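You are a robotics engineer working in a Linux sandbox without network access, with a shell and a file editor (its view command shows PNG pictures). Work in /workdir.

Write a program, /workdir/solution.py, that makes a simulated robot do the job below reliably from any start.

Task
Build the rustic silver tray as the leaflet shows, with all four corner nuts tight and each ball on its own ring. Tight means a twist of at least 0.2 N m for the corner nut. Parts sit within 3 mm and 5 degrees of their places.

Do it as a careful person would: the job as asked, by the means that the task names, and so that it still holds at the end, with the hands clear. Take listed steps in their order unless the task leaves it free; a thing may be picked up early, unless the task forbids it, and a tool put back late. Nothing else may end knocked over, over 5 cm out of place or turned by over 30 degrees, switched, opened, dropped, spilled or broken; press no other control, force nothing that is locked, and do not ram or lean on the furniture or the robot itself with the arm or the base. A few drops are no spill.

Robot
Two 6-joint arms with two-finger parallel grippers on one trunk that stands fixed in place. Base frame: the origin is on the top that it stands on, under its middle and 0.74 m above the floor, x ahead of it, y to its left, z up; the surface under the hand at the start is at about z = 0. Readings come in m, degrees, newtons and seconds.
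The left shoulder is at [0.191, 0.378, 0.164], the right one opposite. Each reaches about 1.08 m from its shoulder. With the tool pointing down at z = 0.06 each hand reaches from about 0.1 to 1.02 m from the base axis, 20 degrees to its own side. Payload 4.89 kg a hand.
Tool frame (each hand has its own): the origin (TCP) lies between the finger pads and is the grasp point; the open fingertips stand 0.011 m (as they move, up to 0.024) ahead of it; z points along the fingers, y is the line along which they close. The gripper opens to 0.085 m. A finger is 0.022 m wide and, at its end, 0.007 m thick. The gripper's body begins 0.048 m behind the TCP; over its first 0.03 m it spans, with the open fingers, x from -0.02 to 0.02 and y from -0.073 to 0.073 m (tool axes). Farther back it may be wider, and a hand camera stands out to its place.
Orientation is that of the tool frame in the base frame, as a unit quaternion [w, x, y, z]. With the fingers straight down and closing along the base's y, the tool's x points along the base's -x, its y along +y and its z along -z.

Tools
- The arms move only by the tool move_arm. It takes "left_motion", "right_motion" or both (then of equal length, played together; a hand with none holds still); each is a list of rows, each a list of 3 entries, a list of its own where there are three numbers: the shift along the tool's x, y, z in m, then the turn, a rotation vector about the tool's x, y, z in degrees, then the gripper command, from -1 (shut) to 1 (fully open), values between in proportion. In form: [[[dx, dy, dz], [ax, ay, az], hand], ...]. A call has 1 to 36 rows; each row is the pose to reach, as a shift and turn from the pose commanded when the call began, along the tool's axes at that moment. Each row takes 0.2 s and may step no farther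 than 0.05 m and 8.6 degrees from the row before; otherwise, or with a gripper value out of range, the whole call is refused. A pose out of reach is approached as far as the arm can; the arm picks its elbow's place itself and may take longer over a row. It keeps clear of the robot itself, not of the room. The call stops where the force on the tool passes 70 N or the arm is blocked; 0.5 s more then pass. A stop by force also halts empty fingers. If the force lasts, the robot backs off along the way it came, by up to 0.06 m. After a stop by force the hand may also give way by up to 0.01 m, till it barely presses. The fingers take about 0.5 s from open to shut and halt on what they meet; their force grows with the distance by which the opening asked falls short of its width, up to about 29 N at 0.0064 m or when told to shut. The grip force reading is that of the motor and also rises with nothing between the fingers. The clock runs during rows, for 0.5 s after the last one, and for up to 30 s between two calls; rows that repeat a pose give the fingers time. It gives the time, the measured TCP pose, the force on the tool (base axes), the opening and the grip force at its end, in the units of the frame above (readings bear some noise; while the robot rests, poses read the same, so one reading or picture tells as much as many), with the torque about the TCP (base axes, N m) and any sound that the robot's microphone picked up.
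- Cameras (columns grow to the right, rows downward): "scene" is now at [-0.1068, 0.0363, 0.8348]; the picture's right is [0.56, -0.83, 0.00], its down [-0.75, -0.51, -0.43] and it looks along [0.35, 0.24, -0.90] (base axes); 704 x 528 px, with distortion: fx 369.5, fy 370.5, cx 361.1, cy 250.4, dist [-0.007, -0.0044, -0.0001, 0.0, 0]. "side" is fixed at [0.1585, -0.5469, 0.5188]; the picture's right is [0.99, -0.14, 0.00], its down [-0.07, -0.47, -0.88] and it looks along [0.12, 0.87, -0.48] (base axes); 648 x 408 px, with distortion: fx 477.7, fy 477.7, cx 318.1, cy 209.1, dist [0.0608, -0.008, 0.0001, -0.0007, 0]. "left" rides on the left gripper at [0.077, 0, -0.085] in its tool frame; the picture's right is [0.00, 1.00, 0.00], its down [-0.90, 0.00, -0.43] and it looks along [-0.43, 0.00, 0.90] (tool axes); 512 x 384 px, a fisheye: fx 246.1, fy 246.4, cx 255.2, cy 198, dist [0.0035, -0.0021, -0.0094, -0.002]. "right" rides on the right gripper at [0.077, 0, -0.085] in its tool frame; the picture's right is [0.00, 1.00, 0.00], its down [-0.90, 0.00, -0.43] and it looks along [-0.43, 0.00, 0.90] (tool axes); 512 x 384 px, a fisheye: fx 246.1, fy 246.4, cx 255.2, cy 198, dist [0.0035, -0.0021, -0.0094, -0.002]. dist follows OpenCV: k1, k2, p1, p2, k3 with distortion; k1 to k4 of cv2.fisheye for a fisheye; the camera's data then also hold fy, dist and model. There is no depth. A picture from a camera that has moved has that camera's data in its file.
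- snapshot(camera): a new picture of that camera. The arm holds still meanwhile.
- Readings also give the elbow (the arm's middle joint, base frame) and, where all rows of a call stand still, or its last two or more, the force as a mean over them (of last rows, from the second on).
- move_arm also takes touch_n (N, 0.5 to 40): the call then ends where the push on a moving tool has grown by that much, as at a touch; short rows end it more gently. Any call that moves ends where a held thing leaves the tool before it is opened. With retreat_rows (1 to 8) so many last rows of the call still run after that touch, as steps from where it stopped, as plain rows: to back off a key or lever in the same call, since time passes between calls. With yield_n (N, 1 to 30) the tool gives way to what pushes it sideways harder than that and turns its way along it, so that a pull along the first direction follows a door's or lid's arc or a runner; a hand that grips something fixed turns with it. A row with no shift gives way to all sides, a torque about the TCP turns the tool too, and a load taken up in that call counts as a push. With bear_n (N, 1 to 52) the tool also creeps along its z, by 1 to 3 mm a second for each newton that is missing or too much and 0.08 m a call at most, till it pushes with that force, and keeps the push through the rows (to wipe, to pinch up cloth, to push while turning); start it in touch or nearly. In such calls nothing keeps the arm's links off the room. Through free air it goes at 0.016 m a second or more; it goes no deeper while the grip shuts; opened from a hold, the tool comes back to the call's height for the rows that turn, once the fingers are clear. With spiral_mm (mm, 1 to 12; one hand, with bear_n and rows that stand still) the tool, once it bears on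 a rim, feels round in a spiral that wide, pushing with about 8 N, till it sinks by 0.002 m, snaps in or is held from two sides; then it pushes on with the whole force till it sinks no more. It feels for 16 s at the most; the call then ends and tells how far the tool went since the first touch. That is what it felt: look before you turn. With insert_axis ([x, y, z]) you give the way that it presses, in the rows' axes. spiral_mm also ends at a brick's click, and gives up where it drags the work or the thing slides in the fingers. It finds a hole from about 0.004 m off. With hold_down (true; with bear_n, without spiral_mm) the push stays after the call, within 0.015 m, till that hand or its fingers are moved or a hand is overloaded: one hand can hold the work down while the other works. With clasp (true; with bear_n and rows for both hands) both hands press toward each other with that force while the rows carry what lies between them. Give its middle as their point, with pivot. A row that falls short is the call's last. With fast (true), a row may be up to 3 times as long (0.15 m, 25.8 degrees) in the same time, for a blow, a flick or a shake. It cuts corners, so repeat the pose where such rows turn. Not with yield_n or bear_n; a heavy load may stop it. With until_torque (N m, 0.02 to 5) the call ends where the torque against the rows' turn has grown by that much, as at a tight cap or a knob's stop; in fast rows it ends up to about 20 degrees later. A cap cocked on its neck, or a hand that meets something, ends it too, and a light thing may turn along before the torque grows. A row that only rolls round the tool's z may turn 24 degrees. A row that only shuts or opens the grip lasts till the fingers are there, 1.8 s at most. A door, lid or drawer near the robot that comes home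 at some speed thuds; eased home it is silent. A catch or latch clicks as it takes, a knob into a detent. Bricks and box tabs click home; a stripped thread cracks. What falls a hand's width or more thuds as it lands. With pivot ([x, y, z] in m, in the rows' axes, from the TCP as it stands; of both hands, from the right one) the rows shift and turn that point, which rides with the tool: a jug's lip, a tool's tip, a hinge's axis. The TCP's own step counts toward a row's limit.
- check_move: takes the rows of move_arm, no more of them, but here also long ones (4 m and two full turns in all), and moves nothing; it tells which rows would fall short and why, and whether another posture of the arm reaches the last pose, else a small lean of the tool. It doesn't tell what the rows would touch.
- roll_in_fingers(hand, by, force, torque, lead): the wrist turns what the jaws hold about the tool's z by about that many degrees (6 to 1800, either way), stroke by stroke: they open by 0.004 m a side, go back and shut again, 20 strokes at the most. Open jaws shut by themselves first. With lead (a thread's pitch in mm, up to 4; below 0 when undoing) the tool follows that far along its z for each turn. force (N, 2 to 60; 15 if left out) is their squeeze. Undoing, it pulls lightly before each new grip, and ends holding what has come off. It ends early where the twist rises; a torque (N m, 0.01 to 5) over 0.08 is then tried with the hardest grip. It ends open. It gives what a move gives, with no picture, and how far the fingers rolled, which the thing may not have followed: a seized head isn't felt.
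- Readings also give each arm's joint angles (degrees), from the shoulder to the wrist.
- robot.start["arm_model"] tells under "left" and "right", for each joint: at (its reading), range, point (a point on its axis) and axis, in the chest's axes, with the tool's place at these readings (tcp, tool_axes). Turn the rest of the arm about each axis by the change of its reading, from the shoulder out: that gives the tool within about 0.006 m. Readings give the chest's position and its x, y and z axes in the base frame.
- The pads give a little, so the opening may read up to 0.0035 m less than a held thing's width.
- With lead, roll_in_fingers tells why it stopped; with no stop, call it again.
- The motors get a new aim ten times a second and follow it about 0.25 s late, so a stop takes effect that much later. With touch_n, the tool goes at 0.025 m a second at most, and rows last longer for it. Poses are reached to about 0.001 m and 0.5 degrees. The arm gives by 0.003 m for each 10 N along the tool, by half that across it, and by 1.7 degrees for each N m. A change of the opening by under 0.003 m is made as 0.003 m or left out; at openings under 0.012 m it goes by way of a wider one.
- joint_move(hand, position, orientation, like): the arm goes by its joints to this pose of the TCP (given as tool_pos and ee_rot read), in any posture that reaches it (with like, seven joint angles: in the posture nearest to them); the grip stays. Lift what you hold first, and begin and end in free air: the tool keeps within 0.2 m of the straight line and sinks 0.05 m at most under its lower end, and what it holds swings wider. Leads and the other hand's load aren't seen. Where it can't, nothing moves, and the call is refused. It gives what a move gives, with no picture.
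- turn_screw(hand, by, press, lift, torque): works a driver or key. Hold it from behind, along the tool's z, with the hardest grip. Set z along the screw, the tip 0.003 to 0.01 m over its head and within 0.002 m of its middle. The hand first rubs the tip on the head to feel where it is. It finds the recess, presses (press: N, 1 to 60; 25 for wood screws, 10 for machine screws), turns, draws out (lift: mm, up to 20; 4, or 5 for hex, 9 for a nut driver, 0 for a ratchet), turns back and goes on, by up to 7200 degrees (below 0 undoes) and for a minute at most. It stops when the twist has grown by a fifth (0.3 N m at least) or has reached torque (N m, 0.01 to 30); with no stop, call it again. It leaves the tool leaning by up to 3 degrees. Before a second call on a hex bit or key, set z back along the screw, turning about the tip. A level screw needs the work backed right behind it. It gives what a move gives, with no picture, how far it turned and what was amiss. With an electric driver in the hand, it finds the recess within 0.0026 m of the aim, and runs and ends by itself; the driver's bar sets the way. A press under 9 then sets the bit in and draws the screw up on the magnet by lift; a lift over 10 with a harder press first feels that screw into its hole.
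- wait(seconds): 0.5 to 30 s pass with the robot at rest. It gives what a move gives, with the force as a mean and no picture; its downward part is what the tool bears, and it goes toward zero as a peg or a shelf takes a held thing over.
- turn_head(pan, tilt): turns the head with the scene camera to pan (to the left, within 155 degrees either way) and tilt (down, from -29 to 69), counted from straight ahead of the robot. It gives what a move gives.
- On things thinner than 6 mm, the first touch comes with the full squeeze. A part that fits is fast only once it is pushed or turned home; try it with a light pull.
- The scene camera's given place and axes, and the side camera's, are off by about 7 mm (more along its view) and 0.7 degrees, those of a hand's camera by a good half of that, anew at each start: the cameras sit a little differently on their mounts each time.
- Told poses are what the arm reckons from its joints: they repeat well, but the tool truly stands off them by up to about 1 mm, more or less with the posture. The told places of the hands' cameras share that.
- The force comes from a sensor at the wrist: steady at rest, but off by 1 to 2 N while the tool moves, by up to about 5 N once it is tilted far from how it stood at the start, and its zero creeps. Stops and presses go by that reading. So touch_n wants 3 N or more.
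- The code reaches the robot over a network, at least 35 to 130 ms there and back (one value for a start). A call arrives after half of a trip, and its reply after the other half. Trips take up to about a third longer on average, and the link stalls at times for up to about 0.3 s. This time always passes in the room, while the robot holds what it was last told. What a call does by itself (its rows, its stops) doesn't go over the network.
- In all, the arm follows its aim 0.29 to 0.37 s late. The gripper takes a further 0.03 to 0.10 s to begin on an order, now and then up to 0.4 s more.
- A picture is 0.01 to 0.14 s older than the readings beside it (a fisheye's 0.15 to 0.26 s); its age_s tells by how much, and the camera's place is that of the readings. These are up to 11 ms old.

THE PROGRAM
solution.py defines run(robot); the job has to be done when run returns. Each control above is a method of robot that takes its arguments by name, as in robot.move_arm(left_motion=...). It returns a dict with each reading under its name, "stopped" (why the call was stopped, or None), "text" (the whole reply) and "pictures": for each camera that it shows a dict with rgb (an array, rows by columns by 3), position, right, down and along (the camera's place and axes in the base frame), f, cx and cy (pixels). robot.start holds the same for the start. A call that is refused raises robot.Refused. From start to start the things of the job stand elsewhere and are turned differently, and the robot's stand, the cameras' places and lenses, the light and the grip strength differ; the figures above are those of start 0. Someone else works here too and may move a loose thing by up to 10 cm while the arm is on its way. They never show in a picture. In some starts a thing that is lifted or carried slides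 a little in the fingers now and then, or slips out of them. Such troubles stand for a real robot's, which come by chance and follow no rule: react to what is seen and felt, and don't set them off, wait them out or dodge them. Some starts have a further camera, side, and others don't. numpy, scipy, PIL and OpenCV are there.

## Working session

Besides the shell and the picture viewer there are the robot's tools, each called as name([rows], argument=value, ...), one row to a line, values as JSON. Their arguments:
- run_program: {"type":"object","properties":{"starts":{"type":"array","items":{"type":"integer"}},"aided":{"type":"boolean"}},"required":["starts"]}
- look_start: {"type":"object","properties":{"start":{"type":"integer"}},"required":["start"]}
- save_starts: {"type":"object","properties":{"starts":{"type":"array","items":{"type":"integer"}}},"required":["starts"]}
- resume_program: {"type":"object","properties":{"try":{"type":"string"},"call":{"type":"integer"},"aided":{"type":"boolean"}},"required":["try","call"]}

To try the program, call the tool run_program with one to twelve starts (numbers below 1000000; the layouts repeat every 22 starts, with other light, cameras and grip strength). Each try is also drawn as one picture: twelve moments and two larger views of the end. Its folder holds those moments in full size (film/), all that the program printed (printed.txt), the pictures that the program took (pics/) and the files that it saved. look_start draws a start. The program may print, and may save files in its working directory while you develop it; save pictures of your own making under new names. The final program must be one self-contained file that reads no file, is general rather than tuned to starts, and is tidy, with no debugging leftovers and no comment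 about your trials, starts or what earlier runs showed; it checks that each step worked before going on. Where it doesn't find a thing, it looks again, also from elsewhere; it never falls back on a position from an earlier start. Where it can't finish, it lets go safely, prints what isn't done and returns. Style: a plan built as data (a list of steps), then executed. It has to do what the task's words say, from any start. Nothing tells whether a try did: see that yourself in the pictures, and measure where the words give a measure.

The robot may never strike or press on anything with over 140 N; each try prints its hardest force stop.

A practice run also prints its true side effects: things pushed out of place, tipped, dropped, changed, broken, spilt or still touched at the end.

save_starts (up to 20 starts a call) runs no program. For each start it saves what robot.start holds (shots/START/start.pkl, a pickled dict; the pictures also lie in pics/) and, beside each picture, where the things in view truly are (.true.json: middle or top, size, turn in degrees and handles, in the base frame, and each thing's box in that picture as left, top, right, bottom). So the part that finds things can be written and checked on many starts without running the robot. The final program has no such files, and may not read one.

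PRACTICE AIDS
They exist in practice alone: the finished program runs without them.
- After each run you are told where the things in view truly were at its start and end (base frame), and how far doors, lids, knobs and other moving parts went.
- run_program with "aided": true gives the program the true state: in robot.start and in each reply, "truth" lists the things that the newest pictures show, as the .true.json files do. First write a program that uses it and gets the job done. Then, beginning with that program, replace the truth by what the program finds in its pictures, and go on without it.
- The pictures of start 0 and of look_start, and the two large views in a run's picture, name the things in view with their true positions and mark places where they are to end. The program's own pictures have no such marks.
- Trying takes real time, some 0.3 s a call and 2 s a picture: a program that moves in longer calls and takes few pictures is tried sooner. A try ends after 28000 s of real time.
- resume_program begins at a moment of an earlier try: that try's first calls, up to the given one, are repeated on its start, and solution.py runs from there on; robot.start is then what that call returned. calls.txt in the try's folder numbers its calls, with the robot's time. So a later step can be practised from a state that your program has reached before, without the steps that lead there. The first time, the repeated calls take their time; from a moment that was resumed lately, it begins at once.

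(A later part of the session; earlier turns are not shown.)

```bash
cd /workdir && cat src/1_parts.py src/2_vision.py
```

```text
"""Builds the rustic silver tray: slats, handles, cap nuts, rings and balls, in the leaflet's order.

Everything is found by fitting the parts' outlines to the pictures of the hand cameras.
Lengths are in metres, angles in degrees, and poses are 4 x 4 matrices in the base frame.
"""
import copy
import functools
import itertools
from dataclasses import dataclass, replace

import cv2
import numpy as np
from scipy import fft
from scipy.spatial.transform import Rotation


# ---------------------------------------------------------------- poses

def shift(x=0.0, y=0.0, z=0.0):
    pose = np.eye(4)
    pose[:3, 3] = x, y, z
    return pose


def turn(x=0.0, y=0.0, z=0.0):
    """The pose turned by this rotation vector."""
    pose = np.eye(4)
    pose[:3, :3] = Rotation.from_rotvec([x, y, z], degrees=True).as_matrix()
    return pose


def twist(values):
    return shift(*values[:3]) @ turn(*values[3:])


def untwist(pose):
    return np.r_[pose[:3, 3], Rotation.from_matrix(pose[:3, :3]).as_rotvec(degrees=True)]


def apply(pose, points):
    return np.asarray(points) @ pose[:3, :3].T + pose[:3, 3]


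def unit(vectors):
    return vectors / (np.linalg.norm(vectors, axis=-1, keepdims=True) + 1e-12)


def wrap(angle):
    return (angle + 180) % 360 - 180


def yaw_of(pose):
    return np.degrees(np.arctan2(-pose[0, 1], pose[1, 1]))


def tilt_of(pose):
    return np.degrees(np.arccos(min(1.0, abs(pose[2, 2]))))


def apart(pose, other):
    """The level distance between two poses."""
    return np.linalg.norm(pose[:2, 3] - other[:2, 3])


inverse = np.linalg.inv


# ---------------------------------------------------------------- the parts of the kit

@dataclass(frozen=True)
class Kind:
    """A sort of part. Its frame lies in the middle of its underside, x along its length."""
    name: str
    shape: str
    length: float
    width: float
    height: float
    colour: str


FLOOR = Kind('floor', 'floor', 0.28, 0.18, 0.012, 'pale')
TRAY = Kind('tray', 'tray', 0.28, 0.18, 0.012, 'pale')
PEG = Kind('peg', 'peg', 0.026, 0.026, 0.004, 'brown')
LONG_SLAT = Kind('long slat', 'slat', 0.28, 0.022, 0.012, 'pale')
SHORT_SLAT = Kind('short slat', 'slat', 0.18, 0.022, 0.012, 'brown')
HANDLE = Kind('handle', 'slat', 0.18, 0.022, 0.012, 'brown')
NUT = Kind('cap nut', 'nut', 0.026, 0.026, 0.024, 'silver')
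RING = Kind('ring', 'ring', 0.038, 0.038, 0.015, 'black')
WHITE_BALL = Kind('white ball', 'ball', 0.046, 0.046, 0.046, 'pale')
LARGE_BALL = Kind('large silver ball', 'ball', 0.056, 0.056, 0.056, 'silver')
SMALL_BALL = Kind('small silver ball', 'ball', 0.040, 0.040, 0.040, 'silver')
GOLD_BALL = Kind('gold ball', 'ball', 0.043, 0.043, 0.043, 'gold')

POSTS = [(0.125, 0.075), (-0.125, 0.075), (-0.125, -0.075), (0.125, -0.075)]
PEGS = [(-0.082, 0.012), (-0.027, -0.021), (0.027, 0.021), (0.082, -0.012)]
POST_TOP, POST_RADIUS = 0.071, 0.004
HOLE_INSET, HOLE_RADIUS, RING_BORE = 0.015, 0.0048, 0.0144
BAR_HALF, BAR_HEIGHT, BAR_RADIUS = 0.04, 0.039, 0.005
NUT_PROFILE = [(0.013, 0.0), (0.013, 0.014), (0.0088, 0.0215), (0.0055, 0.024)]
MAT_TOP = 0.008

# Bounds on log brightness, log red/green and log green/blue, each relative to the bench's wood.
COLOURS = {
    'pale': ([-0.25, -0.26, -0.45], [1.0, -0.05, -0.10]),
    'silver': ([-0.35, -0.30, -0.50], [1.0, -0.04, -0.10]),
    'brown': ([-1.3, 0.02, -0.22], [-0.1, 0.30, 0.12]),
    'black': ([-2.5, -0.35, -0.50], [-0.2, -0.03, -0.10]),
    'gold': ([-0.6, -0.12, 0.20], [0.8, 0.25, 1.5]),
    'bench': ([-0.7, -0.06, -0.12], [0.5, 0.06, 0.12]),
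}
# The mix of red, green and blue in which a colour exceeds what usually lies round it.
EXCESS = {'pale': (-0.5, 0, 1), 'silver': (-0.5, 0, 1), 'brown': (1, 0, -1.5), 'gold': (1, 0, -1.5), 'black': (-1, -1, -1)}


@dataclass(eq=False)
class Thing:
    """A part at a pose. Its marks are things fixed to it, posed in its frame, by which it is seen."""
    kind: Kind
    pose: np.ndarray
    score: float = 0.0
    marks: tuple = ()

    def moved(self, change):
        return replace(self, pose=change @ self.pose)


def circle(radius, z, centre=(0.0, 0.0), count=32):
    """Points and tangents of a level circle, clockwise from above."""
    angles = np.linspace(0, 2 * np.pi, count, endpoint=False)
    outward = np.c_[np.cos(angles), np.sin(angles), np.zeros(count)]
    return outward * radius + [*centre, z], np.cross(outward, [0, 0, 1.0])


def box(low, high):
    return np.array(list(itertools.product(*zip(low, high))), float)


BAR_CORNERS = box([-BAR_HALF - BAR_RADIUS, -BAR_RADIUS, HANDLE.height],
                  [BAR_HALF + BAR_RADIUS, BAR_RADIUS, BAR_HEIGHT + BAR_RADIUS])


def lathe(profile):
    return np.vstack([circle(radius, z, count=48)[0] for radius, z in profile])


def holes(kind):
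    return [(side * (kind.length / 2 - HOLE_INSET), 0.0) for side in (1, -1)]


def corners(kind):
    """Points whose convex hull is the body of a part, without a handle's bar or the floor's posts."""
    radius = kind.width / 2
    if kind.shape == 'ball':
        angles = np.linspace(0, np.pi, 9)
        return lathe(zip(radius * np.sin(angles), radius * (1 - np.cos(angles))))
    if kind.shape == 'nut':
        return lathe(NUT_PROFILE)
    if kind.shape in ('ring', 'peg'):
        return lathe([(radius, 0), (radius, kind.height)])
    return box([-kind.length / 2, -radius, 0], [kind.length / 2, radius, kind.height])


def silhouette(points, eye, count):
    """Evenly spread points and tangents on the outline of a convex body, as seen from the eye."""
    along = unit(points.mean(axis=0) - eye)
    across = unit(np.cross(along, np.eye(3)[np.argmin(abs(along))]))
    rays = points - eye
    flat = np.c_[rays @ across, rays @ np.cross(along, across)] / np.maximum(rays @ along, 1e-3)[:, None]
    loop = points[cv2.convexHull(flat.astype(np.float32), returnPoints=False).ravel()]
    sides = np.roll(loop, -1, axis=0) - loop
    ends = np.cumsum(np.linalg.norm(sides, axis=1))
    places = (np.arange(count) + 0.5) * ends[-1] / count
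    index = np.searchsorted(ends, places)
    tangents = unit(sides[index])
    return loop[index] + sides[index] - tangents * (ends[index] - places)[:, None], tangents


def join(curves):
    return tuple(np.vstack(column) for column in zip(*curves))


def edge(curve, colour, keep=slice(None)):
    """A curve, or a piece of it, with the colour that is expected on its inner side."""
    points, tangents = curve[0][keep], curve[1][keep]
    return points, tangents, np.tile(EXCESS[colour], (len(points), 1))


def walls_shown(curve, eye):
    """For each point of a level rim: how wide the wall under it looks, per height of wall."""
    return (np.cross([0, 0, 1.0], curve[1]) * (eye - curve[0])).sum(axis=1) / eye[2]


def outline(kind, eye):
    """The edges that a part shows to an eye in its own frame, in groups."""
    radius, top = kind.width / 2, kind.height
    if kind.shape == 'tray':
        return []
    if kind.shape == 'ball':
        sight = eye - [0, 0, radius]
        share = radius / max(np.linalg.norm(sight), 1.1 * radius)
        facing = Rotation.align_vectors([sight], [[0, 0, 1]])[0]
        points, tangents = circle(radius * np.sqrt(1 - share ** 2), radius * share, count=48)
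        return [edge((facing.apply(points) + [0, 0, radius], facing.apply(tangents)), kind.colour)]
    rim = silhouette(corners(kind), eye, max(40, round(kind.length * 500)))
    if kind.shape == 'nut':
        return [join([edge(rim, kind.colour), edge(circle(*NUT_PROFILE[2]), kind.colour)])]
    if kind.shape == 'ring':
        outer, foot = circle(radius, top), circle(RING_BORE, 0.0)
        wall = walls_shown(outer, eye)
        lower = rim[0][:, 2] < top - 1e-6
        return [join([edge(circle(RING_BORE, top), 'black'), edge(outer, 'pale', wall > 0.12),
                      edge(outer, 'black', wall < 0.12), edge(rim, 'black', lower), edge(foot, 'pale', wall < -0.2)])]
    if kind.shape == 'floor':
        return [edge(rim, kind.colour, rim[0][:, 2] > top - 1e-6)]
    if kind.shape == 'peg':
        return [edge(rim, kind.colour)]
    face = silhouette(corners(kind)[1::2], eye, len(rim[0]))
    walled = walls_shown(face, eye) > 0.15
    groups = [join([edge(face, kind.colour, ~walled), edge(face, 'pale', walled)]),
              join(edge(circle(HOLE_RADIUS, top, hole, 24), 'black') for hole in holes(kind))]
    if kind is HANDLE:
        middle = np.linspace([-0.028, 0, BAR_HEIGHT], [0.028, 0, BAR_HEIGHT], 10)
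        aside = unit(np.cross(eye - middle[0], [1.0, 0, 0])) * BAR_RADIUS
        groups.append(join(edge((middle + side * aside, np.tile([side, 0.0, 0], (10, 1))), 'silver') for side in (1, -1)))
    return groups


def edges_of(thing, eye):
    """The outline of a thing together with that of its marks, in its own frame."""
    return outline(thing.kind, eye) + [
        (apply(mark.pose, points), tangents @ mark.pose[:3, :3].T, excess)
        for mark in thing.marks for points, tangents, excess in outline(mark.kind, apply(inverse(mark.pose), eye))]


def patches(kind):
    """Groups of points at which a part shows a colour, each with that colour."""
    top = kind.height
    if kind.shape in ('floor', 'tray'):
        return [(circle(0.052, top)[0], kind.colour)]
    if kind.shape == 'slat':
        half = np.linspace([0.05 if kind is HANDLE else 0.0, 0, top], [kind.length / 2 - 0.024, 0, top], 12)
        bar = np.linspace([-0.028, 0, BAR_HEIGHT], [0.028, 0, BAR_HEIGHT], 10)
        return [(half, kind.colour), (half * [-1, 1, 1], kind.colour)] + [(bar, 'silver')] * (kind is HANDLE)
    if kind.shape == 'ring':
        return [(circle((kind.width / 2 + RING_BORE) / 2, top)[0], kind.colour)]
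    level = 0.9 * top if kind.shape == 'nut' else 0.5 * top
    return [(lathe([(share * kind.width, level) for share in (0.08, 0.16, 0.24)]), kind.colour)]


# ---------------------------------------------------------------- the gripper's shape

def finger_reach(gap):
    """How far the fingertips stand ahead of the TCP at this opening."""
    return np.sqrt(0.05715 ** 2 - (gap / 2 - 0.005) ** 2) - 0.0321


def gripper_boxes(gap):
    """Boxes in the tool frame that cover the pads, the fingers, the knuckles and the palm."""
    tip, inner = finger_reach(gap), gap / 2
    halves = [([-0.011, inner, tip - 0.014], [0.011, inner + 0.007, tip]),
              ([-0.011, inner, tip - 0.04], [0.011, inner + 0.0125, tip - 0.014]),
              ([-0.016, inner, -0.048], [0.016, inner + 0.031, tip - 0.04]),
              ([-0.02, 0.0, -0.09], [0.02, 0.052 + inner / 2, -0.048])]
    return [box(low, high) * [1, side, 1] for low, high in halves for side in (1, -1)]


# ---------------------------------------------------------------- seeing

def sample(image, pixels):
    """The image's values at these (column, row) places."""
    places = pixels.reshape(len(pixels), -1, 2).astype(np.float32)
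    values = cv2.remap(image, places, None, cv2.INTER_LINEAR)
    return values.reshape(pixels.shape[:-1] + image.shape[2:])


def colour_size(change):
    """The size of changes in red, green and blue; hue counts for more than brightness."""
    light = change.mean(axis=-1, keepdims=True)
    return np.linalg.norm(light + 2.5 * (change - light), axis=-1) / np.sqrt(3)


def is_colour(tones, colour):
    low, high = COLOURS[colour]
    return ((tones > low) & (tones < high)).all(axis=-1)


class View:
    """One picture of a hand camera. The mount is that camera's correction, shared by its views."""

    def __init__(self, picture, tool, gap, mount):
        self.lens, self.tool, self.mount = picture, tool, mount
        axes = np.array([picture['right'], picture['down'], picture['along']], float).T
        self.told = shift(*picture['position'])
        self.told[:3, :3] = Rotation.from_matrix(axes).as_matrix()
        rgb = picture['rgb'].astype(np.float32) + 4
        rows, columns = np.indices(rgb.shape[:2])
        lit = np.hypot(columns - picture['cx'], rows - picture['cy']) < 1.05 * picture['f']
        self.clear = cv2.erode(lit.astype(np.uint8), np.ones((5, 5), np.uint8), borderValue=0)
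        for points in gripper_boxes(gap):
            self.hide(apply(tool, points))
        logs = np.log(cv2.GaussianBlur(rgb, (0, 0), 0.8))
        seen = logs[self.clear > 0]
        warmth = seen[:, 0] - seen[:, 2]
        wooden = (warmth > np.percentile(warmth, 92) - 0.15) & (seen[:, 1] > np.percentile(seen[:, 1], 35))
        wood = np.median(seen[wooden] if wooden.any() else seen, axis=0)
        self.image = rgb / np.exp(wood)
        red, green, blue = np.moveaxis(logs - wood, 2, 0)
        self.tones = np.dstack([(red + green + blue) / 3, red - green, green - blue])

    def camera(self):
        return self.told @ twist(self.mount)

    def project(self, points, camera=None):
        x, y, z = np.moveaxis(apply(inverse(self.camera() if camera is None else camera), points), -1, 0)
        aside = np.hypot(x, y) + 1e-12
        angle = np.minimum(np.arctan2(aside, z), 1.4)
        scale = angle * np.polyval([*self.lens['dist'][::-1], 1], angle ** 2) / aside
        return np.stack([self.lens['f'] * x * scale + self.lens['cx'], self.lens['fy'] * y * scale + self.lens['cy']], -1)

    def hide(self, points):
        """Marks the convex body with these corners as standing in the way."""
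        rim = self.project(silhouette(points, self.camera()[:3, 3], 120)[0])
        polygon = [np.round(rim).astype(np.int32)]
        cv2.fillPoly(self.clear, polygon, 0)
        cv2.polylines(self.clear, polygon, True, 0, 7)

    def without(self, things):
        """This view, with the places of these things left out."""
        view = copy.copy(self)
        view.clear = self.clear.copy()
        for thing in things:
            view.hide(apply(thing.pose, corners(thing.kind)))
            if thing.kind is HANDLE:
                view.hide(apply(thing.pose, BAR_CORNERS))
        return view

    def shows(self, pixels):
        return sample(self.clear, pixels) > 0

    def edges(self, pose, curve, window):
        """Looks across each point of a posed curve for the likeliest edge within so many pixels."""
        points, tangents, excess = curve
        pixels = self.project(apply(pose, points))
        along = unit(self.project(apply(pose, points + tangents * 1e-4)) - pixels)
        inward = along[:, ::-1] * [-1, 1]
        steps = np.arange(-window - 1, window + 1.01, 0.25)
        line = pixels[:, None] + steps[:, None] * inward[:, None]
        before, level, after = (sample(self.image, line + k * along[:, None]) for k in (-1, 0, 1))
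        profile, steps = (before + level + after) / 3, steps[4:-4]
        change = profile[:, 8:] - profile[:, :-8]
        slope, drift = colour_size(change), colour_size((after - before)[:, 4:-4])
        belief = np.where((change * excess[:, None]).sum(axis=2) > 0, 1.0, 0.3) * slope ** 2 / (slope ** 2 + 3 * drift ** 2 + 1e-9)
        best = (np.arange(len(points)), np.argmax(slope * belief * np.exp(-0.5 * (steps / window) ** 2), axis=1))
        crest = np.maximum(slope - 0.6 * slope[best][:, None], 0) * (abs(steps - steps[best[1], None]) < 1.3)
        offsets = crest @ steps / (crest.sum(axis=1) + 1e-9)
        contrast = slope[best] / (profile[:, 4:-4].mean(axis=2)[best] + 0.1)
        strength = np.clip((contrast - 0.03) / 0.09, 0, 1) * belief[best]
        return pixels + offsets[:, None] * inward, inward, offsets, strength, self.shows(pixels)

    def outline(self, thing):
        """The thing's groups of edges, in its own frame, as they face this camera."""
        return edges_of(thing, apply(inverse(thing.pose), self.camera()[:3, 3]))

    def match(self, thing):
        """How well the thing's edges are found where they are in view, from 0 to 1."""
        groups, shares = self.outline(thing), []
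        for curve in groups:
            if len(curve[0]):
                _, _, offsets, strength, shown = self.edges(thing.pose, curve, 2)
                if shown.mean() > 0.3:
                    shares.append(np.mean((strength * np.exp(-(offsets / 1.8) ** 2))[shown]))
        return (np.mean(shares) + min(shares)) / 2 if len(shares) >= min(2, len(groups)) else 0.0

    def tones_at(self, points):
        pixels = self.project(points)
        return sample(self.tones, pixels)[self.shows(pixels)]

    def has_colours(self, thing):
        for points, colour in patches(thing.kind):
            tones = self.tones_at(apply(thing.pose, points))
            if len(tones) < 3 or not is_colour(np.median(tones, axis=0), colour):
                return False
        return True

    def rate(self, thing):
        """How surely the picture shows the whole thing at its pose, from 0 to 1."""
        shown = self.shows(self.project(apply(thing.pose, join(self.outline(thing))[0]))).mean()
        return self.has_colours(thing) * self.match(thing) * min(1.0, shown / 0.75)

    def stands_out(self, thing):
        """Whether a round thing differs from its surroundings, unlike a print or a glint."""
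        around = self.tones_at(apply(thing.pose, circle(thing.kind.width / 2 + 0.008, thing.kind.height / 2)[0]))
        return len(around) > 8 and is_colour(around, 'pale').mean() < 0.3


def fit(thing, views, spread, windows=(6, 4, 2, 2), mount_spread=(0,) * 6):
    """Returns the thing moved till its outline lies on the edges in the views.

    The spread tells how far its pose may be off, along and about its own axes.
    With a mount_spread, the mount of the one camera that took the views is corrected as well.
    """
    start, first_mount = thing.pose, views[0].mount.copy()
    scale = np.r_[spread, mount_spread]
    values, free = np.zeros(12), np.flatnonzero(scale)
    for window in windows:
        found = []
        for view in views:
            curve = join(view.outline(thing))
            pixels, normals, _, strength, shown = view.edges(thing.pose, curve, window)
            found.append((curve[0], pixels, normals, strength * shown))

        def misses(trial):
            pose, remount = start @ twist(trial[:6] * scale[:6]), (trial - values)[6:] * scale[6:]
            seen = [view.project(apply(pose, edges[0]), view.told @ twist(view.mount + remount))
                    for view, edges in zip(views, found)]
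            return np.concatenate([((place - edges[1]) * edges[2]).sum(axis=1) for place, edges in zip(seen, found)])

        miss = misses(values)
        slopes = np.stack([(misses(values + 1e-3 * np.eye(12)[k]) - miss) / 1e-3 for k in free], axis=1)
        trust, step = np.concatenate([edges[3] for edges in found]), np.zeros(len(free))
        for width in window * np.array([1.0, 0.5, 0.3, 0.2, 0.2]):
            weights = trust / (1 + ((miss + slopes @ step) / width) ** 2) / (0.6 * window) ** 2
            step = -np.linalg.solve(slopes.T * weights @ slopes + np.eye(len(free)),
                                    slopes.T @ (weights * miss) + values[free])
        values[free] += step
        views[0].mount[:] = first_mount + values[6:] * scale[6:]
        thing = replace(thing, pose=start @ twist(values[:6] * scale[:6]))
    return replace(thing, score=np.mean([view.match(thing) for view in views]))


def best_fit(thing, changes, views, spread):
    """The best of the fits that begin at these changes of the thing's pose; the first is favoured."""
    fits = [fit(replace(thing, pose=thing.pose @ change), views, spread) for change in changes]
    return max(fits, key=lambda found: found.score + 0.03 * (found is fits[0]))


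def lying_spread(kind):
    """How far a first guess at a lying part's pose may be off."""
    if kind.shape in ('floor', 'tray'):
        return [0.01, 0.01, 0.001, 0, 0, 4]
    return [0.01, 0.01, 0.003, 0, 2, 4] if kind.shape == 'slat' else [0.01, 0.01, 0.003, 0, 0, 0]


def guesses(view, thing, radius):
    """Level poses within the radius of the thing's, where edges run as its own do seen from above."""
    kind = thing.kind
    cell = 0.002 if kind.length > 0.1 else 0.001
    size = fft.next_fast_len(int((2 * radius + kind.length + 0.02) / cell))
    points, tangents, _ = join(edges_of(thing, np.array([0, 0, 9.0])))
    across = (np.arange(size) - size // 2) * cell
    x, y, z = thing.pose[:3, 3]
    ground = np.stack(np.broadcast_arrays(across[:, None] + x, across + y, z + np.median(points[:, 2])), axis=-1)
    pixels = view.project(ground)
    top = cv2.GaussianBlur(sample(view.tones, pixels) * np.float32([1, 2.5, 2.5]), (0, 0), 0.001 / cell)
    slopes = [cv2.Sobel(top, cv2.CV_32F, *order) * (0.001 / 8 / cell) for order in ((0, 1), (1, 0))]
    field = ((slopes[0] + 1j * slopes[1]) ** 2).sum(axis=2).astype(np.complex64)
    field *= view.shows(pixels) / (abs(field) + 0.015 ** 2)
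    blur = np.exp(-2 * (np.pi * 0.001 * fft.fftfreq(size, cell)) ** 2).astype(np.float32)
    spectrum = fft.fft2(field) * blur[:, None] * blur
    best, yaws = np.zeros((size, size), np.float32), np.zeros((size, size))
    for yaw in yaw_of(thing.pose) + (np.arange(-90, 90, 2) if kind.length > kind.width else np.zeros(1)):
        cells = np.round(apply(turn(z=yaw), points)[:, :2] / cell).astype(int) % size
        runs = apply(turn(z=yaw), tangents)
        stencil = np.zeros((size, size), np.complex64)
        np.add.at(stencil, tuple(cells.T), -(runs[:, 0] + 1j * runs[:, 1]) ** 2 / len(points))
        match = fft.ifft2(spectrum * fft.fft2(stencil).conj()).real
        yaws[match > best] = yaw
        best = np.maximum(best, match)
    best *= np.hypot(across[:, None], across) < radius
    peaks = np.argwhere((best > 0.15) & (best == cv2.dilate(best, np.ones((9, 9), np.uint8))))
    peaks = sorted(map(tuple, peaks), key=lambda peak: -best[peak])[:40]
    return [shift(*ground[peak][:2], z) @ turn(z=yaws[peak]) for peak in peaks]


def overlap(thing, other):
    """Whether two things claim the same spot."""
    for first, second in ((thing, other), (other, thing)):
        x, y, _ = apply(inverse(first.pose), second.pose[:3, 3])
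        if abs(x) < first.kind.length / 2 and abs(y) < first.kind.width / 2:
            return True
    return False


def distinct(things):
    """The things, best first, less those that only explain a better one's spot."""
    kept = []
    for thing in sorted(things, key=lambda thing: -thing.score - 0.3 * (thing.kind is HANDLE)):
        if not any(overlap(thing, other) for other in kept):
            kept.append(thing)
    return kept


def sure(thing):
    return thing.score > {'nut': 0.36, 'ring': 0.5}.get(thing.kind.shape, 0.55)


def detect(view, thing, radius):
    """All that the view shows of the thing's kind within the radius of its pose."""
    found = []
    for pose in guesses(view, thing, radius):
        guess = replace(thing, pose=pose)
        if view.has_colours(guess):
            guess = fit(guess, [view], lying_spread(thing.kind))
            if thing.kind.length > thing.kind.width or view.stands_out(guess):
                found.append(replace(guess, score=view.rate(guess)))
    return distinct(filter(sure, found))
```

```bash
cd /workdir && cat src/3_arm.py src/4_grips.py src/5_bench.py
```

```text
# ---------------------------------------------------------------- the arms

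SIDES = {'left': 1, 'right': -1}
DOWN = turn(y=180)
SHOULDER_HEIGHT, UPPER_ARM, FOREARM, ARM_LENGTH = 0.164, 0.425, 0.392, 0.8165
WRIST_ASIDE, WRIST_AHEAD, HAND_LENGTH = 0.134, 0.1, 0.242
CAMERA_PLACE = [0.077, 0.0, -0.085]
FULL_GAP = 0.085
STILL_ROWS = 3


class Trouble(Exception):
    """A step did not go as planned; the message says how."""


class Arm:
    """One arm with its gripper and camera. The readings are shared between the two arms."""

    def __init__(self, robot, hand, readings):
        self.robot, self.hand, self.readings = robot, hand, readings
        self.side = SIDES[hand]
        self.base = np.array(robot.start['arm_model'][hand]['point'][0][:2])
        self.mount = np.zeros(6)
        self.opening = FULL_GAP
        self.held = None

    @property
    def tool(self):
        w, x, y, z = self.readings[self.hand + '_ee_rot']
        pose = shift(*self.readings[self.hand + '_tool_pos'])
        pose[:3, :3] = Rotation.from_quat([x, y, z, w]).as_matrix()
        return pose

    @property
    def gap(self):
        return self.readings[self.hand + '_finger_gap']

    @property
    def force(self):
        return np.array(self.readings[self.hand + '_wrist_force'])

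    def heading(self, point):
        """The direction of the arm's plane when the wrist stands over this point."""
        x, y = point[:2] - self.base
        return np.degrees(np.arctan2(y, x) + self.side * np.arcsin(min(1.0, WRIST_ASIDE / np.hypot(x, y))))

    def posture(self, tool):
        """For a tool pose: the heading, how far out and up from the shoulder the forearm ends, and the wrist's roll."""
        wrist = tool[:3, 3] - HAND_LENGTH * tool[:3, 2]
        heading = self.heading(wrist)
        ahead, aside = turn(z=heading)[:3, :2].T
        link = unit(np.cross(tool[:3, 2], aside))
        end = wrist - WRIST_AHEAD * link - [*self.base, SHOULDER_HEIGHT]
        roll = np.degrees(np.arctan2(-link @ tool[:3, 1], -link @ tool[:3, 0]))
        return heading, end @ ahead, end[2], roll

    def leeway(self, tool):
        """How far a pose is from the limits of reach and roll, the own shoulder, the mast and the other arm."""
        heading, out, up, roll = self.posture(tool)
        span = np.hypot(out, up)
        rise = np.arctan2(up, out) + np.arccos(np.clip((UPPER_ARM ** 2 + span ** 2 - FOREARM ** 2) / (2 * UPPER_ARM * span), -1, 1))
        elbow = self.base + turn(z=heading)[:2, :2] @ [UPPER_ARM * np.cos(rise), -self.side * WRIST_ASIDE]
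        flange, tip, camera = apply(tool, [[0, 0, -0.172], [0, 0, 0], CAMERA_PLACE])[:, :2]
        nearest = np.interp(tool[2, 3], [0.035, 0.085], [0.247, 0.226]) + 0.0005 * tilt_of(tool)
        other_base = self.base * [1, -1]
        return min(ARM_LENGTH - span,
                   (171 - abs(roll)) / 1000,
                   np.linalg.norm(flange - self.base) - nearest,
                   np.linalg.norm(elbow) - 0.072,
                   min(np.linalg.norm(tip - other_base), np.linalg.norm(flange - other_base)) - 0.145,
                   np.linalg.norm(camera - other_base) - 0.1)

    def raised(self, tool, height):
        """The pose moved straight up or down to the height, or as high as the arm reaches."""
        _, out, up, _ = self.posture(tool)
        room = np.sqrt(max((ARM_LENGTH - 0.002) ** 2 - out ** 2, 0.0)) - up
        return shift(z=min(height - tool[2, 3], room)) @ tool

    def play(self, path, openings=None, **options):
        """Moves through these poses, one row each. Returns why it stopped, or None."""
        start = self.tool
        openings = [self.opening] * len(path) if openings is None else openings
        for first in range(0, len(path), 36):
            steps = [untwist(inverse(start) @ pose) for pose in path[first:first + 36]]
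            rows = [[step[:3].tolist(), step[3:].tolist(), 2 * opening / FULL_GAP - 1]
                    for step, opening in zip(steps, openings[first:])]
            self.readings.update(self.robot.move_arm(**{self.hand + '_motion': rows}, **options))
            start, self.opening = path[first + len(rows) - 1], openings[first + len(rows) - 1]
            if self.readings['stopped']:
                break
        return self.readings['stopped']

    def follow(self, path):
        """Moves through free air and comes to rest."""
        stopped = self.play(path + [path[-1]] * STILL_ROWS)
        miss = untwist(inverse(self.tool) @ path[-1])
        if stopped or np.linalg.norm(miss[:3]) > 0.02 or np.linalg.norm(miss[3:]) > 4:
            raise Trouble(f'the {self.hand} arm did not get to {path[-1][:3, 3].round(3)}: {stopped or "it fell short"}')

    def go(self, goal):
        self.follow(line(self.tool, goal))

    def travel(self, goal, height=0.2):
        """Rises, swings round the arm's base without going farther ahead than the ends, and comes down."""
        ends = [self.raised(pose, max(height, pose[2, 3])) for pose in (self.tool, goal)]
        ahead = max(ends[0][0, 3], ends[1][0, 3], self.base[0] + 0.33) - self.base[0]

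        def polar(pose):
            x, y = pose[:2, 3] - self.base
            lean = untwist(inverse(turn(z=yaw_of(pose)) @ DOWN) @ pose)[3:]
            roll = self.posture(pose)[3]
            return np.r_[np.arctan2(y, x), np.hypot(x, y), max(height, pose[2, 3]),
                         roll + wrap(yaw_of(pose) - self.heading(pose[:3, 3]) - roll), lean]

        first, last = polar(ends[0]), polar(ends[1])

        def between(share):
            bearing, radius, z, roll, *lean = first + (last - first) * share
            wide = min(0.33, min(first[1], last[1]) + 0.2 * abs(last[0] - first[0]) + 0.001 * abs(last[3] - first[3]))
            radius += max(0.0, wide - radius) * min(1.0, 4 * share, 4 - 4 * share)
            radius = min(radius, ahead / max(np.cos(bearing), 1e-3))
            point = self.base + radius * np.array([np.cos(bearing), np.sin(bearing)])
            return self.raised(shift(*point, z) @ turn(z=roll + self.heading(point)) @ DOWN @ turn(*lean), z)

        swing = [between(share) for share in np.linspace(0, 1, 121)]
        self.follow(thin(line(self.tool, swing[0], 0.01) + swing + line(swing[-1], goal, 0.01), self.tool))

    def settle(self, goal, within=0.0004, degrees=0.2):
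        """Reaches a pose closely. Tiny steps are not followed, so each try comes in from a little above."""
        for _ in range(4):
            error = untwist(inverse(self.tool) @ goal)
            if np.linalg.norm(error[:3]) < within and np.linalg.norm(error[3:]) < degrees:
                break
            detour = goal @ twist([0.002, 0.002, -0.003, 1, 1, 1.5])
            self.follow(line(self.tool, detour) + [detour, goal])

    def lower(self, goal, touch=4.0):
        """Moves slowly to the pose, but stops at a touch. Returns whether it touched."""
        return bool(self.play(line(self.tool, goal, 0.004) + [goal], touch_n=touch))

    def set_opening(self, opening):
        self.play([self.tool] * 3, [opening] * 3)

    def park(self):
        """Turns the arm to the back, so that its shoulder leaves the bench to the other arm."""
        point = self.base + 0.48 * turn(z=150 * self.side)[:2, 0]
        goal = shift(*point, 0.3) @ turn(z=self.heading(point)) @ DOWN
        if apart(self.tool, goal) > 0.03:
            self.travel(goal, 0.3)

    def look(self):
        picture = self.robot.snapshot(camera=self.hand)['pictures'][self.hand]
        return View(picture, self.tool, self.gap, self.mount)


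def line(start, goal, stride=0.04):
    """The poses of a straight move, in steps that one row may take."""
    change = untwist(inverse(start) @ goal)
    count = int(max(np.linalg.norm(change[:3]) / stride, np.linalg.norm(change[3:]) / 8)) + 1
    return [start @ twist(change * k / count) for k in range(1, count + 1)]


def thin(path, start):
    """The fewest of a path's closely spaced poses that rows can follow."""
    kept = [start]
    for pose, following in zip(path, path[1:]):
        step = untwist(inverse(kept[-1]) @ following)
        if np.linalg.norm(step[:3]) > 0.045 or np.linalg.norm(step[3:]) > 8:
            kept += line(kept[-1], pose, 0.046)
    return kept[1:] + line(kept[-1], path[-1], 0.046)


# ---------------------------------------------------------------- choosing a grip

def blocks(thing):
    """Rounded boxes (pose, half sizes, rounding) that cover a thing."""
    kind = thing.kind
    middle = thing.pose @ shift(z=kind.height / 2)
    if kind.length == kind.width:
        return [(middle, [0, 0, 0], kind.width / 2)]
    found = [(middle, [kind.length / 2, kind.width / 2, kind.height / 2], 0.0)]
    if kind is HANDLE:
        found.append((thing.pose @ shift(z=BAR_HEIGHT - 0.012), [BAR_HALF, 0, 0.012], BAR_RADIUS))
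    if kind.shape in ('floor', 'tray'):
        found = [(thing.pose @ shift(*post), [0, 0, POST_TOP - POST_RADIUS], POST_RADIUS) for post in POSTS]
    return found


class Obstacles:
    def __init__(self, things, extra=()):
        poses, halves, roundings = zip(*[block for thing in things for block in blocks(thing)], *extra)
        self.frames, self.halves, self.roundings = inverse(poses), np.array(halves), np.array(roundings)

    def distance(self, points):
        """The least distance of the points from the obstacles; below zero one is inside."""
        local = points @ self.frames[:, :3, :3].transpose(0, 2, 1) + self.frames[:, None, :3, 3]
        beyond = abs(local) - self.halves[:, None]
        distances = np.linalg.norm(np.maximum(beyond, 0), axis=2) + np.minimum(beyond.max(axis=2), 0)
        return (distances - self.roundings[:, None]).min()


@functools.lru_cache
def hand_points(gap):
    """Points all over the gripper and its camera, in the tool frame."""
    solids = gripper_boxes(gap) + [box([0.06, -0.02, -0.11], [0.095, 0.02, -0.07])]
    return np.vstack([np.vstack([solid, (solid[:4] + solid[4:]) / 2, (solid[::2] + solid[1::2]) / 2]) for solid in solids])


def grips(kind):
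    """Ways to hold a part: (cost, the tool's pose in the part's frame). The camera faces the part's +x."""
    offsets = [0.0]
    if kind.shape == 'slat':
        offsets = [0.03, 0.045, 0.06] if kind is LONG_SLAT else [0.0, -0.015, 0.015]
    middle = kind.height / 2 if kind.shape == 'ball' else 0.007
    lowest = middle - 0.012 if kind.shape == 'ball' else 0.003
    for offset, lean in itertools.product(offsets, (0, 12, -12, 24, -24)):
        depth = (middle - lowest - 0.011 * abs(np.sin(np.radians(lean)))) / np.cos(np.radians(lean))
        if not (lean and kind is NUT):
            yield (0.08 * abs(lean) + 15 * abs(offset - offsets[0]),
                   shift(offset, 0, middle) @ turn(x=180) @ turn(y=lean) @ shift(z=depth - finger_reach(kind.width)))


def spins(kind):
    """The turns about its upright axis under which a part looks the same."""
    return [turn(z=angle) for angle in range(0, 360, 180 if kind.shape == 'slat' else 15)]


def strain(arm, tool, gap, obstacles):
    """The cost of coming straight down to a pose with the fingers this wide; infinite if it can't be done."""
    leeway = min(arm.leeway(tool), arm.leeway(shift(z=max(0.03, 0.115 - tool[2, 3])) @ tool))
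    room = obstacles.distance(apply(tool, hand_points(gap))) if leeway > 0 else -1.0
    if room < -0.002:
        return np.inf
    return 400 * max(0.0, 0.007 - room) + 10 * max(0.0, 0.03 - room) + 100 * max(0.0, 0.012 - leeway)


def opening_to_take(kind):
    return kind.width + 0.014


def opening_to_leave(kind):
    return kind.width + 0.008


def holding_frame(thing):
    """The frame in which a lying part is gripped. The jaws follow half of a slat's roll and undo the rest."""
    roll = np.degrees(np.arcsin(thing.pose[2, 1]))
    middle = shift(z=thing.kind.height / 2)
    return thing.pose @ middle @ turn(x=-roll / 2) @ inverse(middle)


@dataclass
class Route:
    """How one arm takes a thing and sets it down: the spins at both ends and the grip between."""
    cost: float
    arm: Arm
    thing: Thing
    grip: np.ndarray
    take_spin: np.ndarray
    leave_spin: np.ndarray

    def taking(self):
        """The tool's pose at the pick, with the open fingers clear of the bench."""
        tool = holding_frame(self.thing) @ self.take_spin @ self.grip
        lowest = apply(tool, hand_points(opening_to_take(self.thing.kind)))[:, 2].min()
        return shift(z=max(0.0, 0.002 - lowest)) @ tool


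def best_route(arms, thing, goal, at_pick, at_goal, sight=lambda tool: 0.0):
    """The cheapest way for one arm to bring a thing to the goal, or None."""
    kind, frame, routes = thing.kind, holding_frame(thing), []
    for arm, (cost, grip) in itertools.product(arms, grips(kind)):
        if routes and cost > min(route.cost for route in routes):
            continue
        picks = [(strain(arm, frame @ spin @ grip, opening_to_take(kind), at_pick)
                  + 0.002 * abs(yaw_of(frame @ spin @ grip)), spin) for spin in spins(kind)]
        pick = min(picks, key=lambda option: option[0])
        if pick[0] < np.inf:
            place = min(((strain(arm, goal @ spin @ grip, opening_to_leave(kind), at_goal) + sight(goal @ spin @ grip), spin)
                         for spin in spins(kind)), key=lambda option: option[0])
            reach = np.linalg.norm(goal[:2, 3] - arm.base)
            routes.append(Route(cost + pick[0] + place[0] + 2 * reach, arm, thing, grip, pick[1], place[1]))
    return min((route for route in routes if route.cost < np.inf), key=lambda route: route.cost, default=None)


# ---------------------------------------------------------------- what is on the bench

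KIT = {LONG_SLAT: 4, SHORT_SLAT: 2, HANDLE: 2, NUT: 4, RING: 4,
       WHITE_BALL: 1, LARGE_BALL: 1, SMALL_BALL: 1, GOLD_BALL: 1}
BARE_PEGS = tuple(Thing(PEG, shift(*peg, FLOOR.height)) for peg in PEGS)
MAP_CELL, MAP_CORNER = 0.004, np.array([0.0, -1.0])
HOVER_HEIGHT = 0.15


class Bench:
    """Finds the tray and the loose parts, and keeps track of them."""

    def __init__(self, robot):
        readings = dict(robot.start)
        self.arms = [Arm(robot, hand, readings) for hand in SIDES]
        self.tray = None
        self.mounted = []
        self.loose = []
        self.overviews = []
        self.back = None

    def use(self, arm):
        for other in self.arms:
            if other is not arm:
                other.park()
        return arm

    def built(self):
        """The parts on the tray, in the base frame."""
        return [thing.moved(self.tray.pose) for thing in self.mounted]

    def mount(self, thing):
        """Notes a part as built in. The tray is then seen by the topmost thing on each peg."""
        self.mounted.append(thing.moved(inverse(self.tray.pose)))
        marks = [max((other for other in [peg, *self.mounted] if apart(other.pose, peg.pose) < 0.01),
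                     key=lambda other: other.pose[2, 3]) for peg in BARE_PEGS]
        self.tray = replace(self.tray, kind=TRAY, marks=tuple(marks))

    def obstacles(self, but=None, signs=False):
        """All known things but one, the leaflet, and if asked the signs behind the mats."""
        extra = [(shift(self.back + 0.025) @ turn(y=31) @ shift(0.05, 0, 0.15), [0.05, 2, 0.16], 0.0)]
        if signs:
            extra.append((shift(self.back + 0.01), [0.01, 2, 0.04], 0.0))
        return Obstacles([self.tray, *self.built(), *(thing for thing in self.loose if thing is not but)], extra)

    def overview(self, arm, x, y, height):
        self.use(arm).opening = FULL_GAP
        arm.travel(arm.raised(shift(x, y) @ DOWN, height), height)
        return arm.look()

    def note(self, view, kinds, middle, radius):
        """Adds the loose parts of these kinds that a view shows to the known ones, and returns them."""
        view = view.without(self.built()) if self.mounted else view
        seen = distinct(thing for kind in kinds for thing in detect(view, Thing(kind, shift(*middle, MAT_TOP)), radius)
                        if self.back is None or thing.pose[0, 3] < self.back + 0.1)
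        older = [thing for thing in self.loose if not any(thing.kind is new.kind and overlap(thing, new) for new in seen)]
        self.loose = distinct(older + seen)
        return seen

    def survey(self):
        """Looks along the bench from its middle outward, and calibrates both hand cameras on the floor."""
        self.overviews, floors = [], []
        for arm in self.arms:
            for aside in (0.1, 0.3, 0.5, 0.7):
                view = self.overview(arm, 0.335, aside * arm.side, 0.3)
                self.overviews.append(view)
                floors += detect(view, Thing(FLOOR, shift(*view.tool[:2, 3]), marks=BARE_PEGS), 0.2)
        if not floors:
            raise Trouble('the floor is not in sight')
        self.tray = distinct(floors)[0]
        for arm in sorted(self.arms, key=lambda arm: -np.linalg.norm(arm.base - self.tray.pose[:2, 3])):
            self.calibrate(arm)
        seen = []
        for view in self.overviews:
            seen += self.note(view, KIT, view.tool[:2, 3], 0.23)
        ends = [abs(thing.pose[0, 0]) * LONG_SLAT.length / 2 + thing.pose[0, 3] for thing in seen if thing.kind is LONG_SLAT]
        if not ends:
            raise Trouble('no long slat is in sight')
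        self.back = np.median(ends) + 0.012
        seen = distinct(thing for thing in seen if thing.pose[0, 3] < self.back + 0.01)
        self.loose = [thing for kind, count in KIT.items() for thing in [t for t in seen if t.kind is kind][:count]]

    def views_of_tray(self, arm):
        """Tool poses from which an arm sees the whole tray, from three sides."""
        out = self.tray.pose[:2, 3] - arm.base
        point = arm.base + unit(out) * np.clip(np.linalg.norm(out), 0.3, 0.76)
        bearing = np.degrees(np.arctan2(out[1], out[0]))
        return [shift(*point, z) @ turn(z=bearing + yaw) @ DOWN for yaw, z in ((0, 0.2), (-100, 0.16), (100, 0.16))]

    def calibrate(self, arm):
        """Finds how a hand's camera really sits: where the floor is the same in views from all sides."""
        views = []
        for pose in self.views_of_tray(arm):
            self.use(arm).travel(pose, 0.16)
            views.append(arm.look())
        seen = detect(views[0], self.tray, 0.15)
        if not seen:
            raise Trouble('the floor is no longer where it was')
        floor = fit(seen[0], views, [0.01, 0.01, 0, 0, 0, 3], (10, 6, 4, 2, 2), [0.003] * 3 + [0.3] * 3)
        floor = fit(replace(floor, pose=shift(z=-floor.pose[2, 3]) @ floor.pose), views, [0.01, 0.01, 0, 0, 0, 3],
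                    (4, 2, 2), [0.003] * 3 + [0.3] * 3)
        if min(view.match(floor) for view in views) < 0.7:
            arm.mount[:] = 0
            raise Trouble(f'the {arm.hand} camera\'s views of the floor disagree')
        self.tray = floor

    def track(self, views, held=()):
        """Updates the tray's pose from views of it, the newest last. Returns whether they show it."""
        spread = lying_spread(TRAY)

        def refined(tray, views):
            walls = [thing.moved(tray.pose) for thing in self.mounted if thing.kind.shape in ('slat', 'nut')]
            return fit(tray, [view.without(walls) for view in views], spread)

        tray = refined(self.tray, views)
        if tray.score < 0.7:
            tries = [refined(guess, views[-1:]) for guess in detect(views[-1], self.tray, 0.15)[:3]]
            tray = max([tray, *tries], key=lambda found: found.score)
        if sure(tray):
            self.tray = tray
        return sure(tray)

    def find_tray(self, arm):
        """Looks at the tray from above, from more sides if need be. Returns the view that shows it."""
        for pose in self.views_of_tray(arm):
            self.use(arm).travel(pose, 0.3 if arm.held else 0.2)
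            view = arm.look().without([arm.held.moved(arm.tool)] if arm.held else [])
            if self.track([view]):
                return view
        raise Trouble('the tray is not in sight')

    def search(self, kind):
        """Returns the known loose parts of a kind; without any, it looks over the whole bench for one."""
        rounds = [(0.335, 0.3, 0.2), (0.26, 0.22, 0.15), (0.41, 0.22, 0.15)]
        for x, height, spacing in rounds:
            for arm in sorted(self.arms, key=lambda arm: -arm.tool[0, 3]):
                for y in np.arange(0.05, 0.8, spacing) * arm.side:
                    if not any(thing.kind is kind for thing in self.loose) and arm.leeway(shift(x, y, height) @ DOWN) > 0:
                        self.note(self.overview(arm, x, y, height), [kind], (x, y), 0.9 * height)
        known = [thing for thing in self.loose if thing.kind is kind]
        if not known:
            raise Trouble(f'no loose {kind.name} is in sight')
        return known

    def free_map(self):
        """For each cell of the bench, its distance from anything that is neither bare bench nor the tray."""
        cells = np.moveaxis(np.indices((160, 500)), 0, -1) * MAP_CELL + MAP_CORNER
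        ground = np.dstack([cells, np.full(cells.shape[:2], MAT_TOP / 2)])
        free = (abs(apply(inverse(self.tray.pose), ground)[..., :2]) < [FLOOR.length / 2 + 0.006, FLOOR.width / 2 + 0.006]).all(axis=2)
        for view in self.overviews:
            pixels = view.project(ground)
            near = abs(ground[..., 1] - view.tool[1, 3]) < 0.22
            free |= near & view.shows(pixels) & is_colour(sample(view.tones, pixels), 'bench')
        free = cv2.morphologyEx(free.astype(np.uint8), cv2.MORPH_CLOSE, np.ones((4, 4), np.uint8))
        return cv2.distanceTransform(free, cv2.DIST_L2, 5) * MAP_CELL


def margin(free_map, kind, pose):
    """How much free bench there is round a part at this pose."""
    reach = np.array([kind.length, kind.width]) / 2
    grid = np.array([(x, y, 0) for x in np.linspace(-1, 1, 15) for y in np.linspace(-1, 1, 9)]) * [*reach, 0]
    return sample(free_map, ((apply(pose, grid)[:, :2] - MAP_CORNER) / MAP_CELL)[:, ::-1]).min()
```

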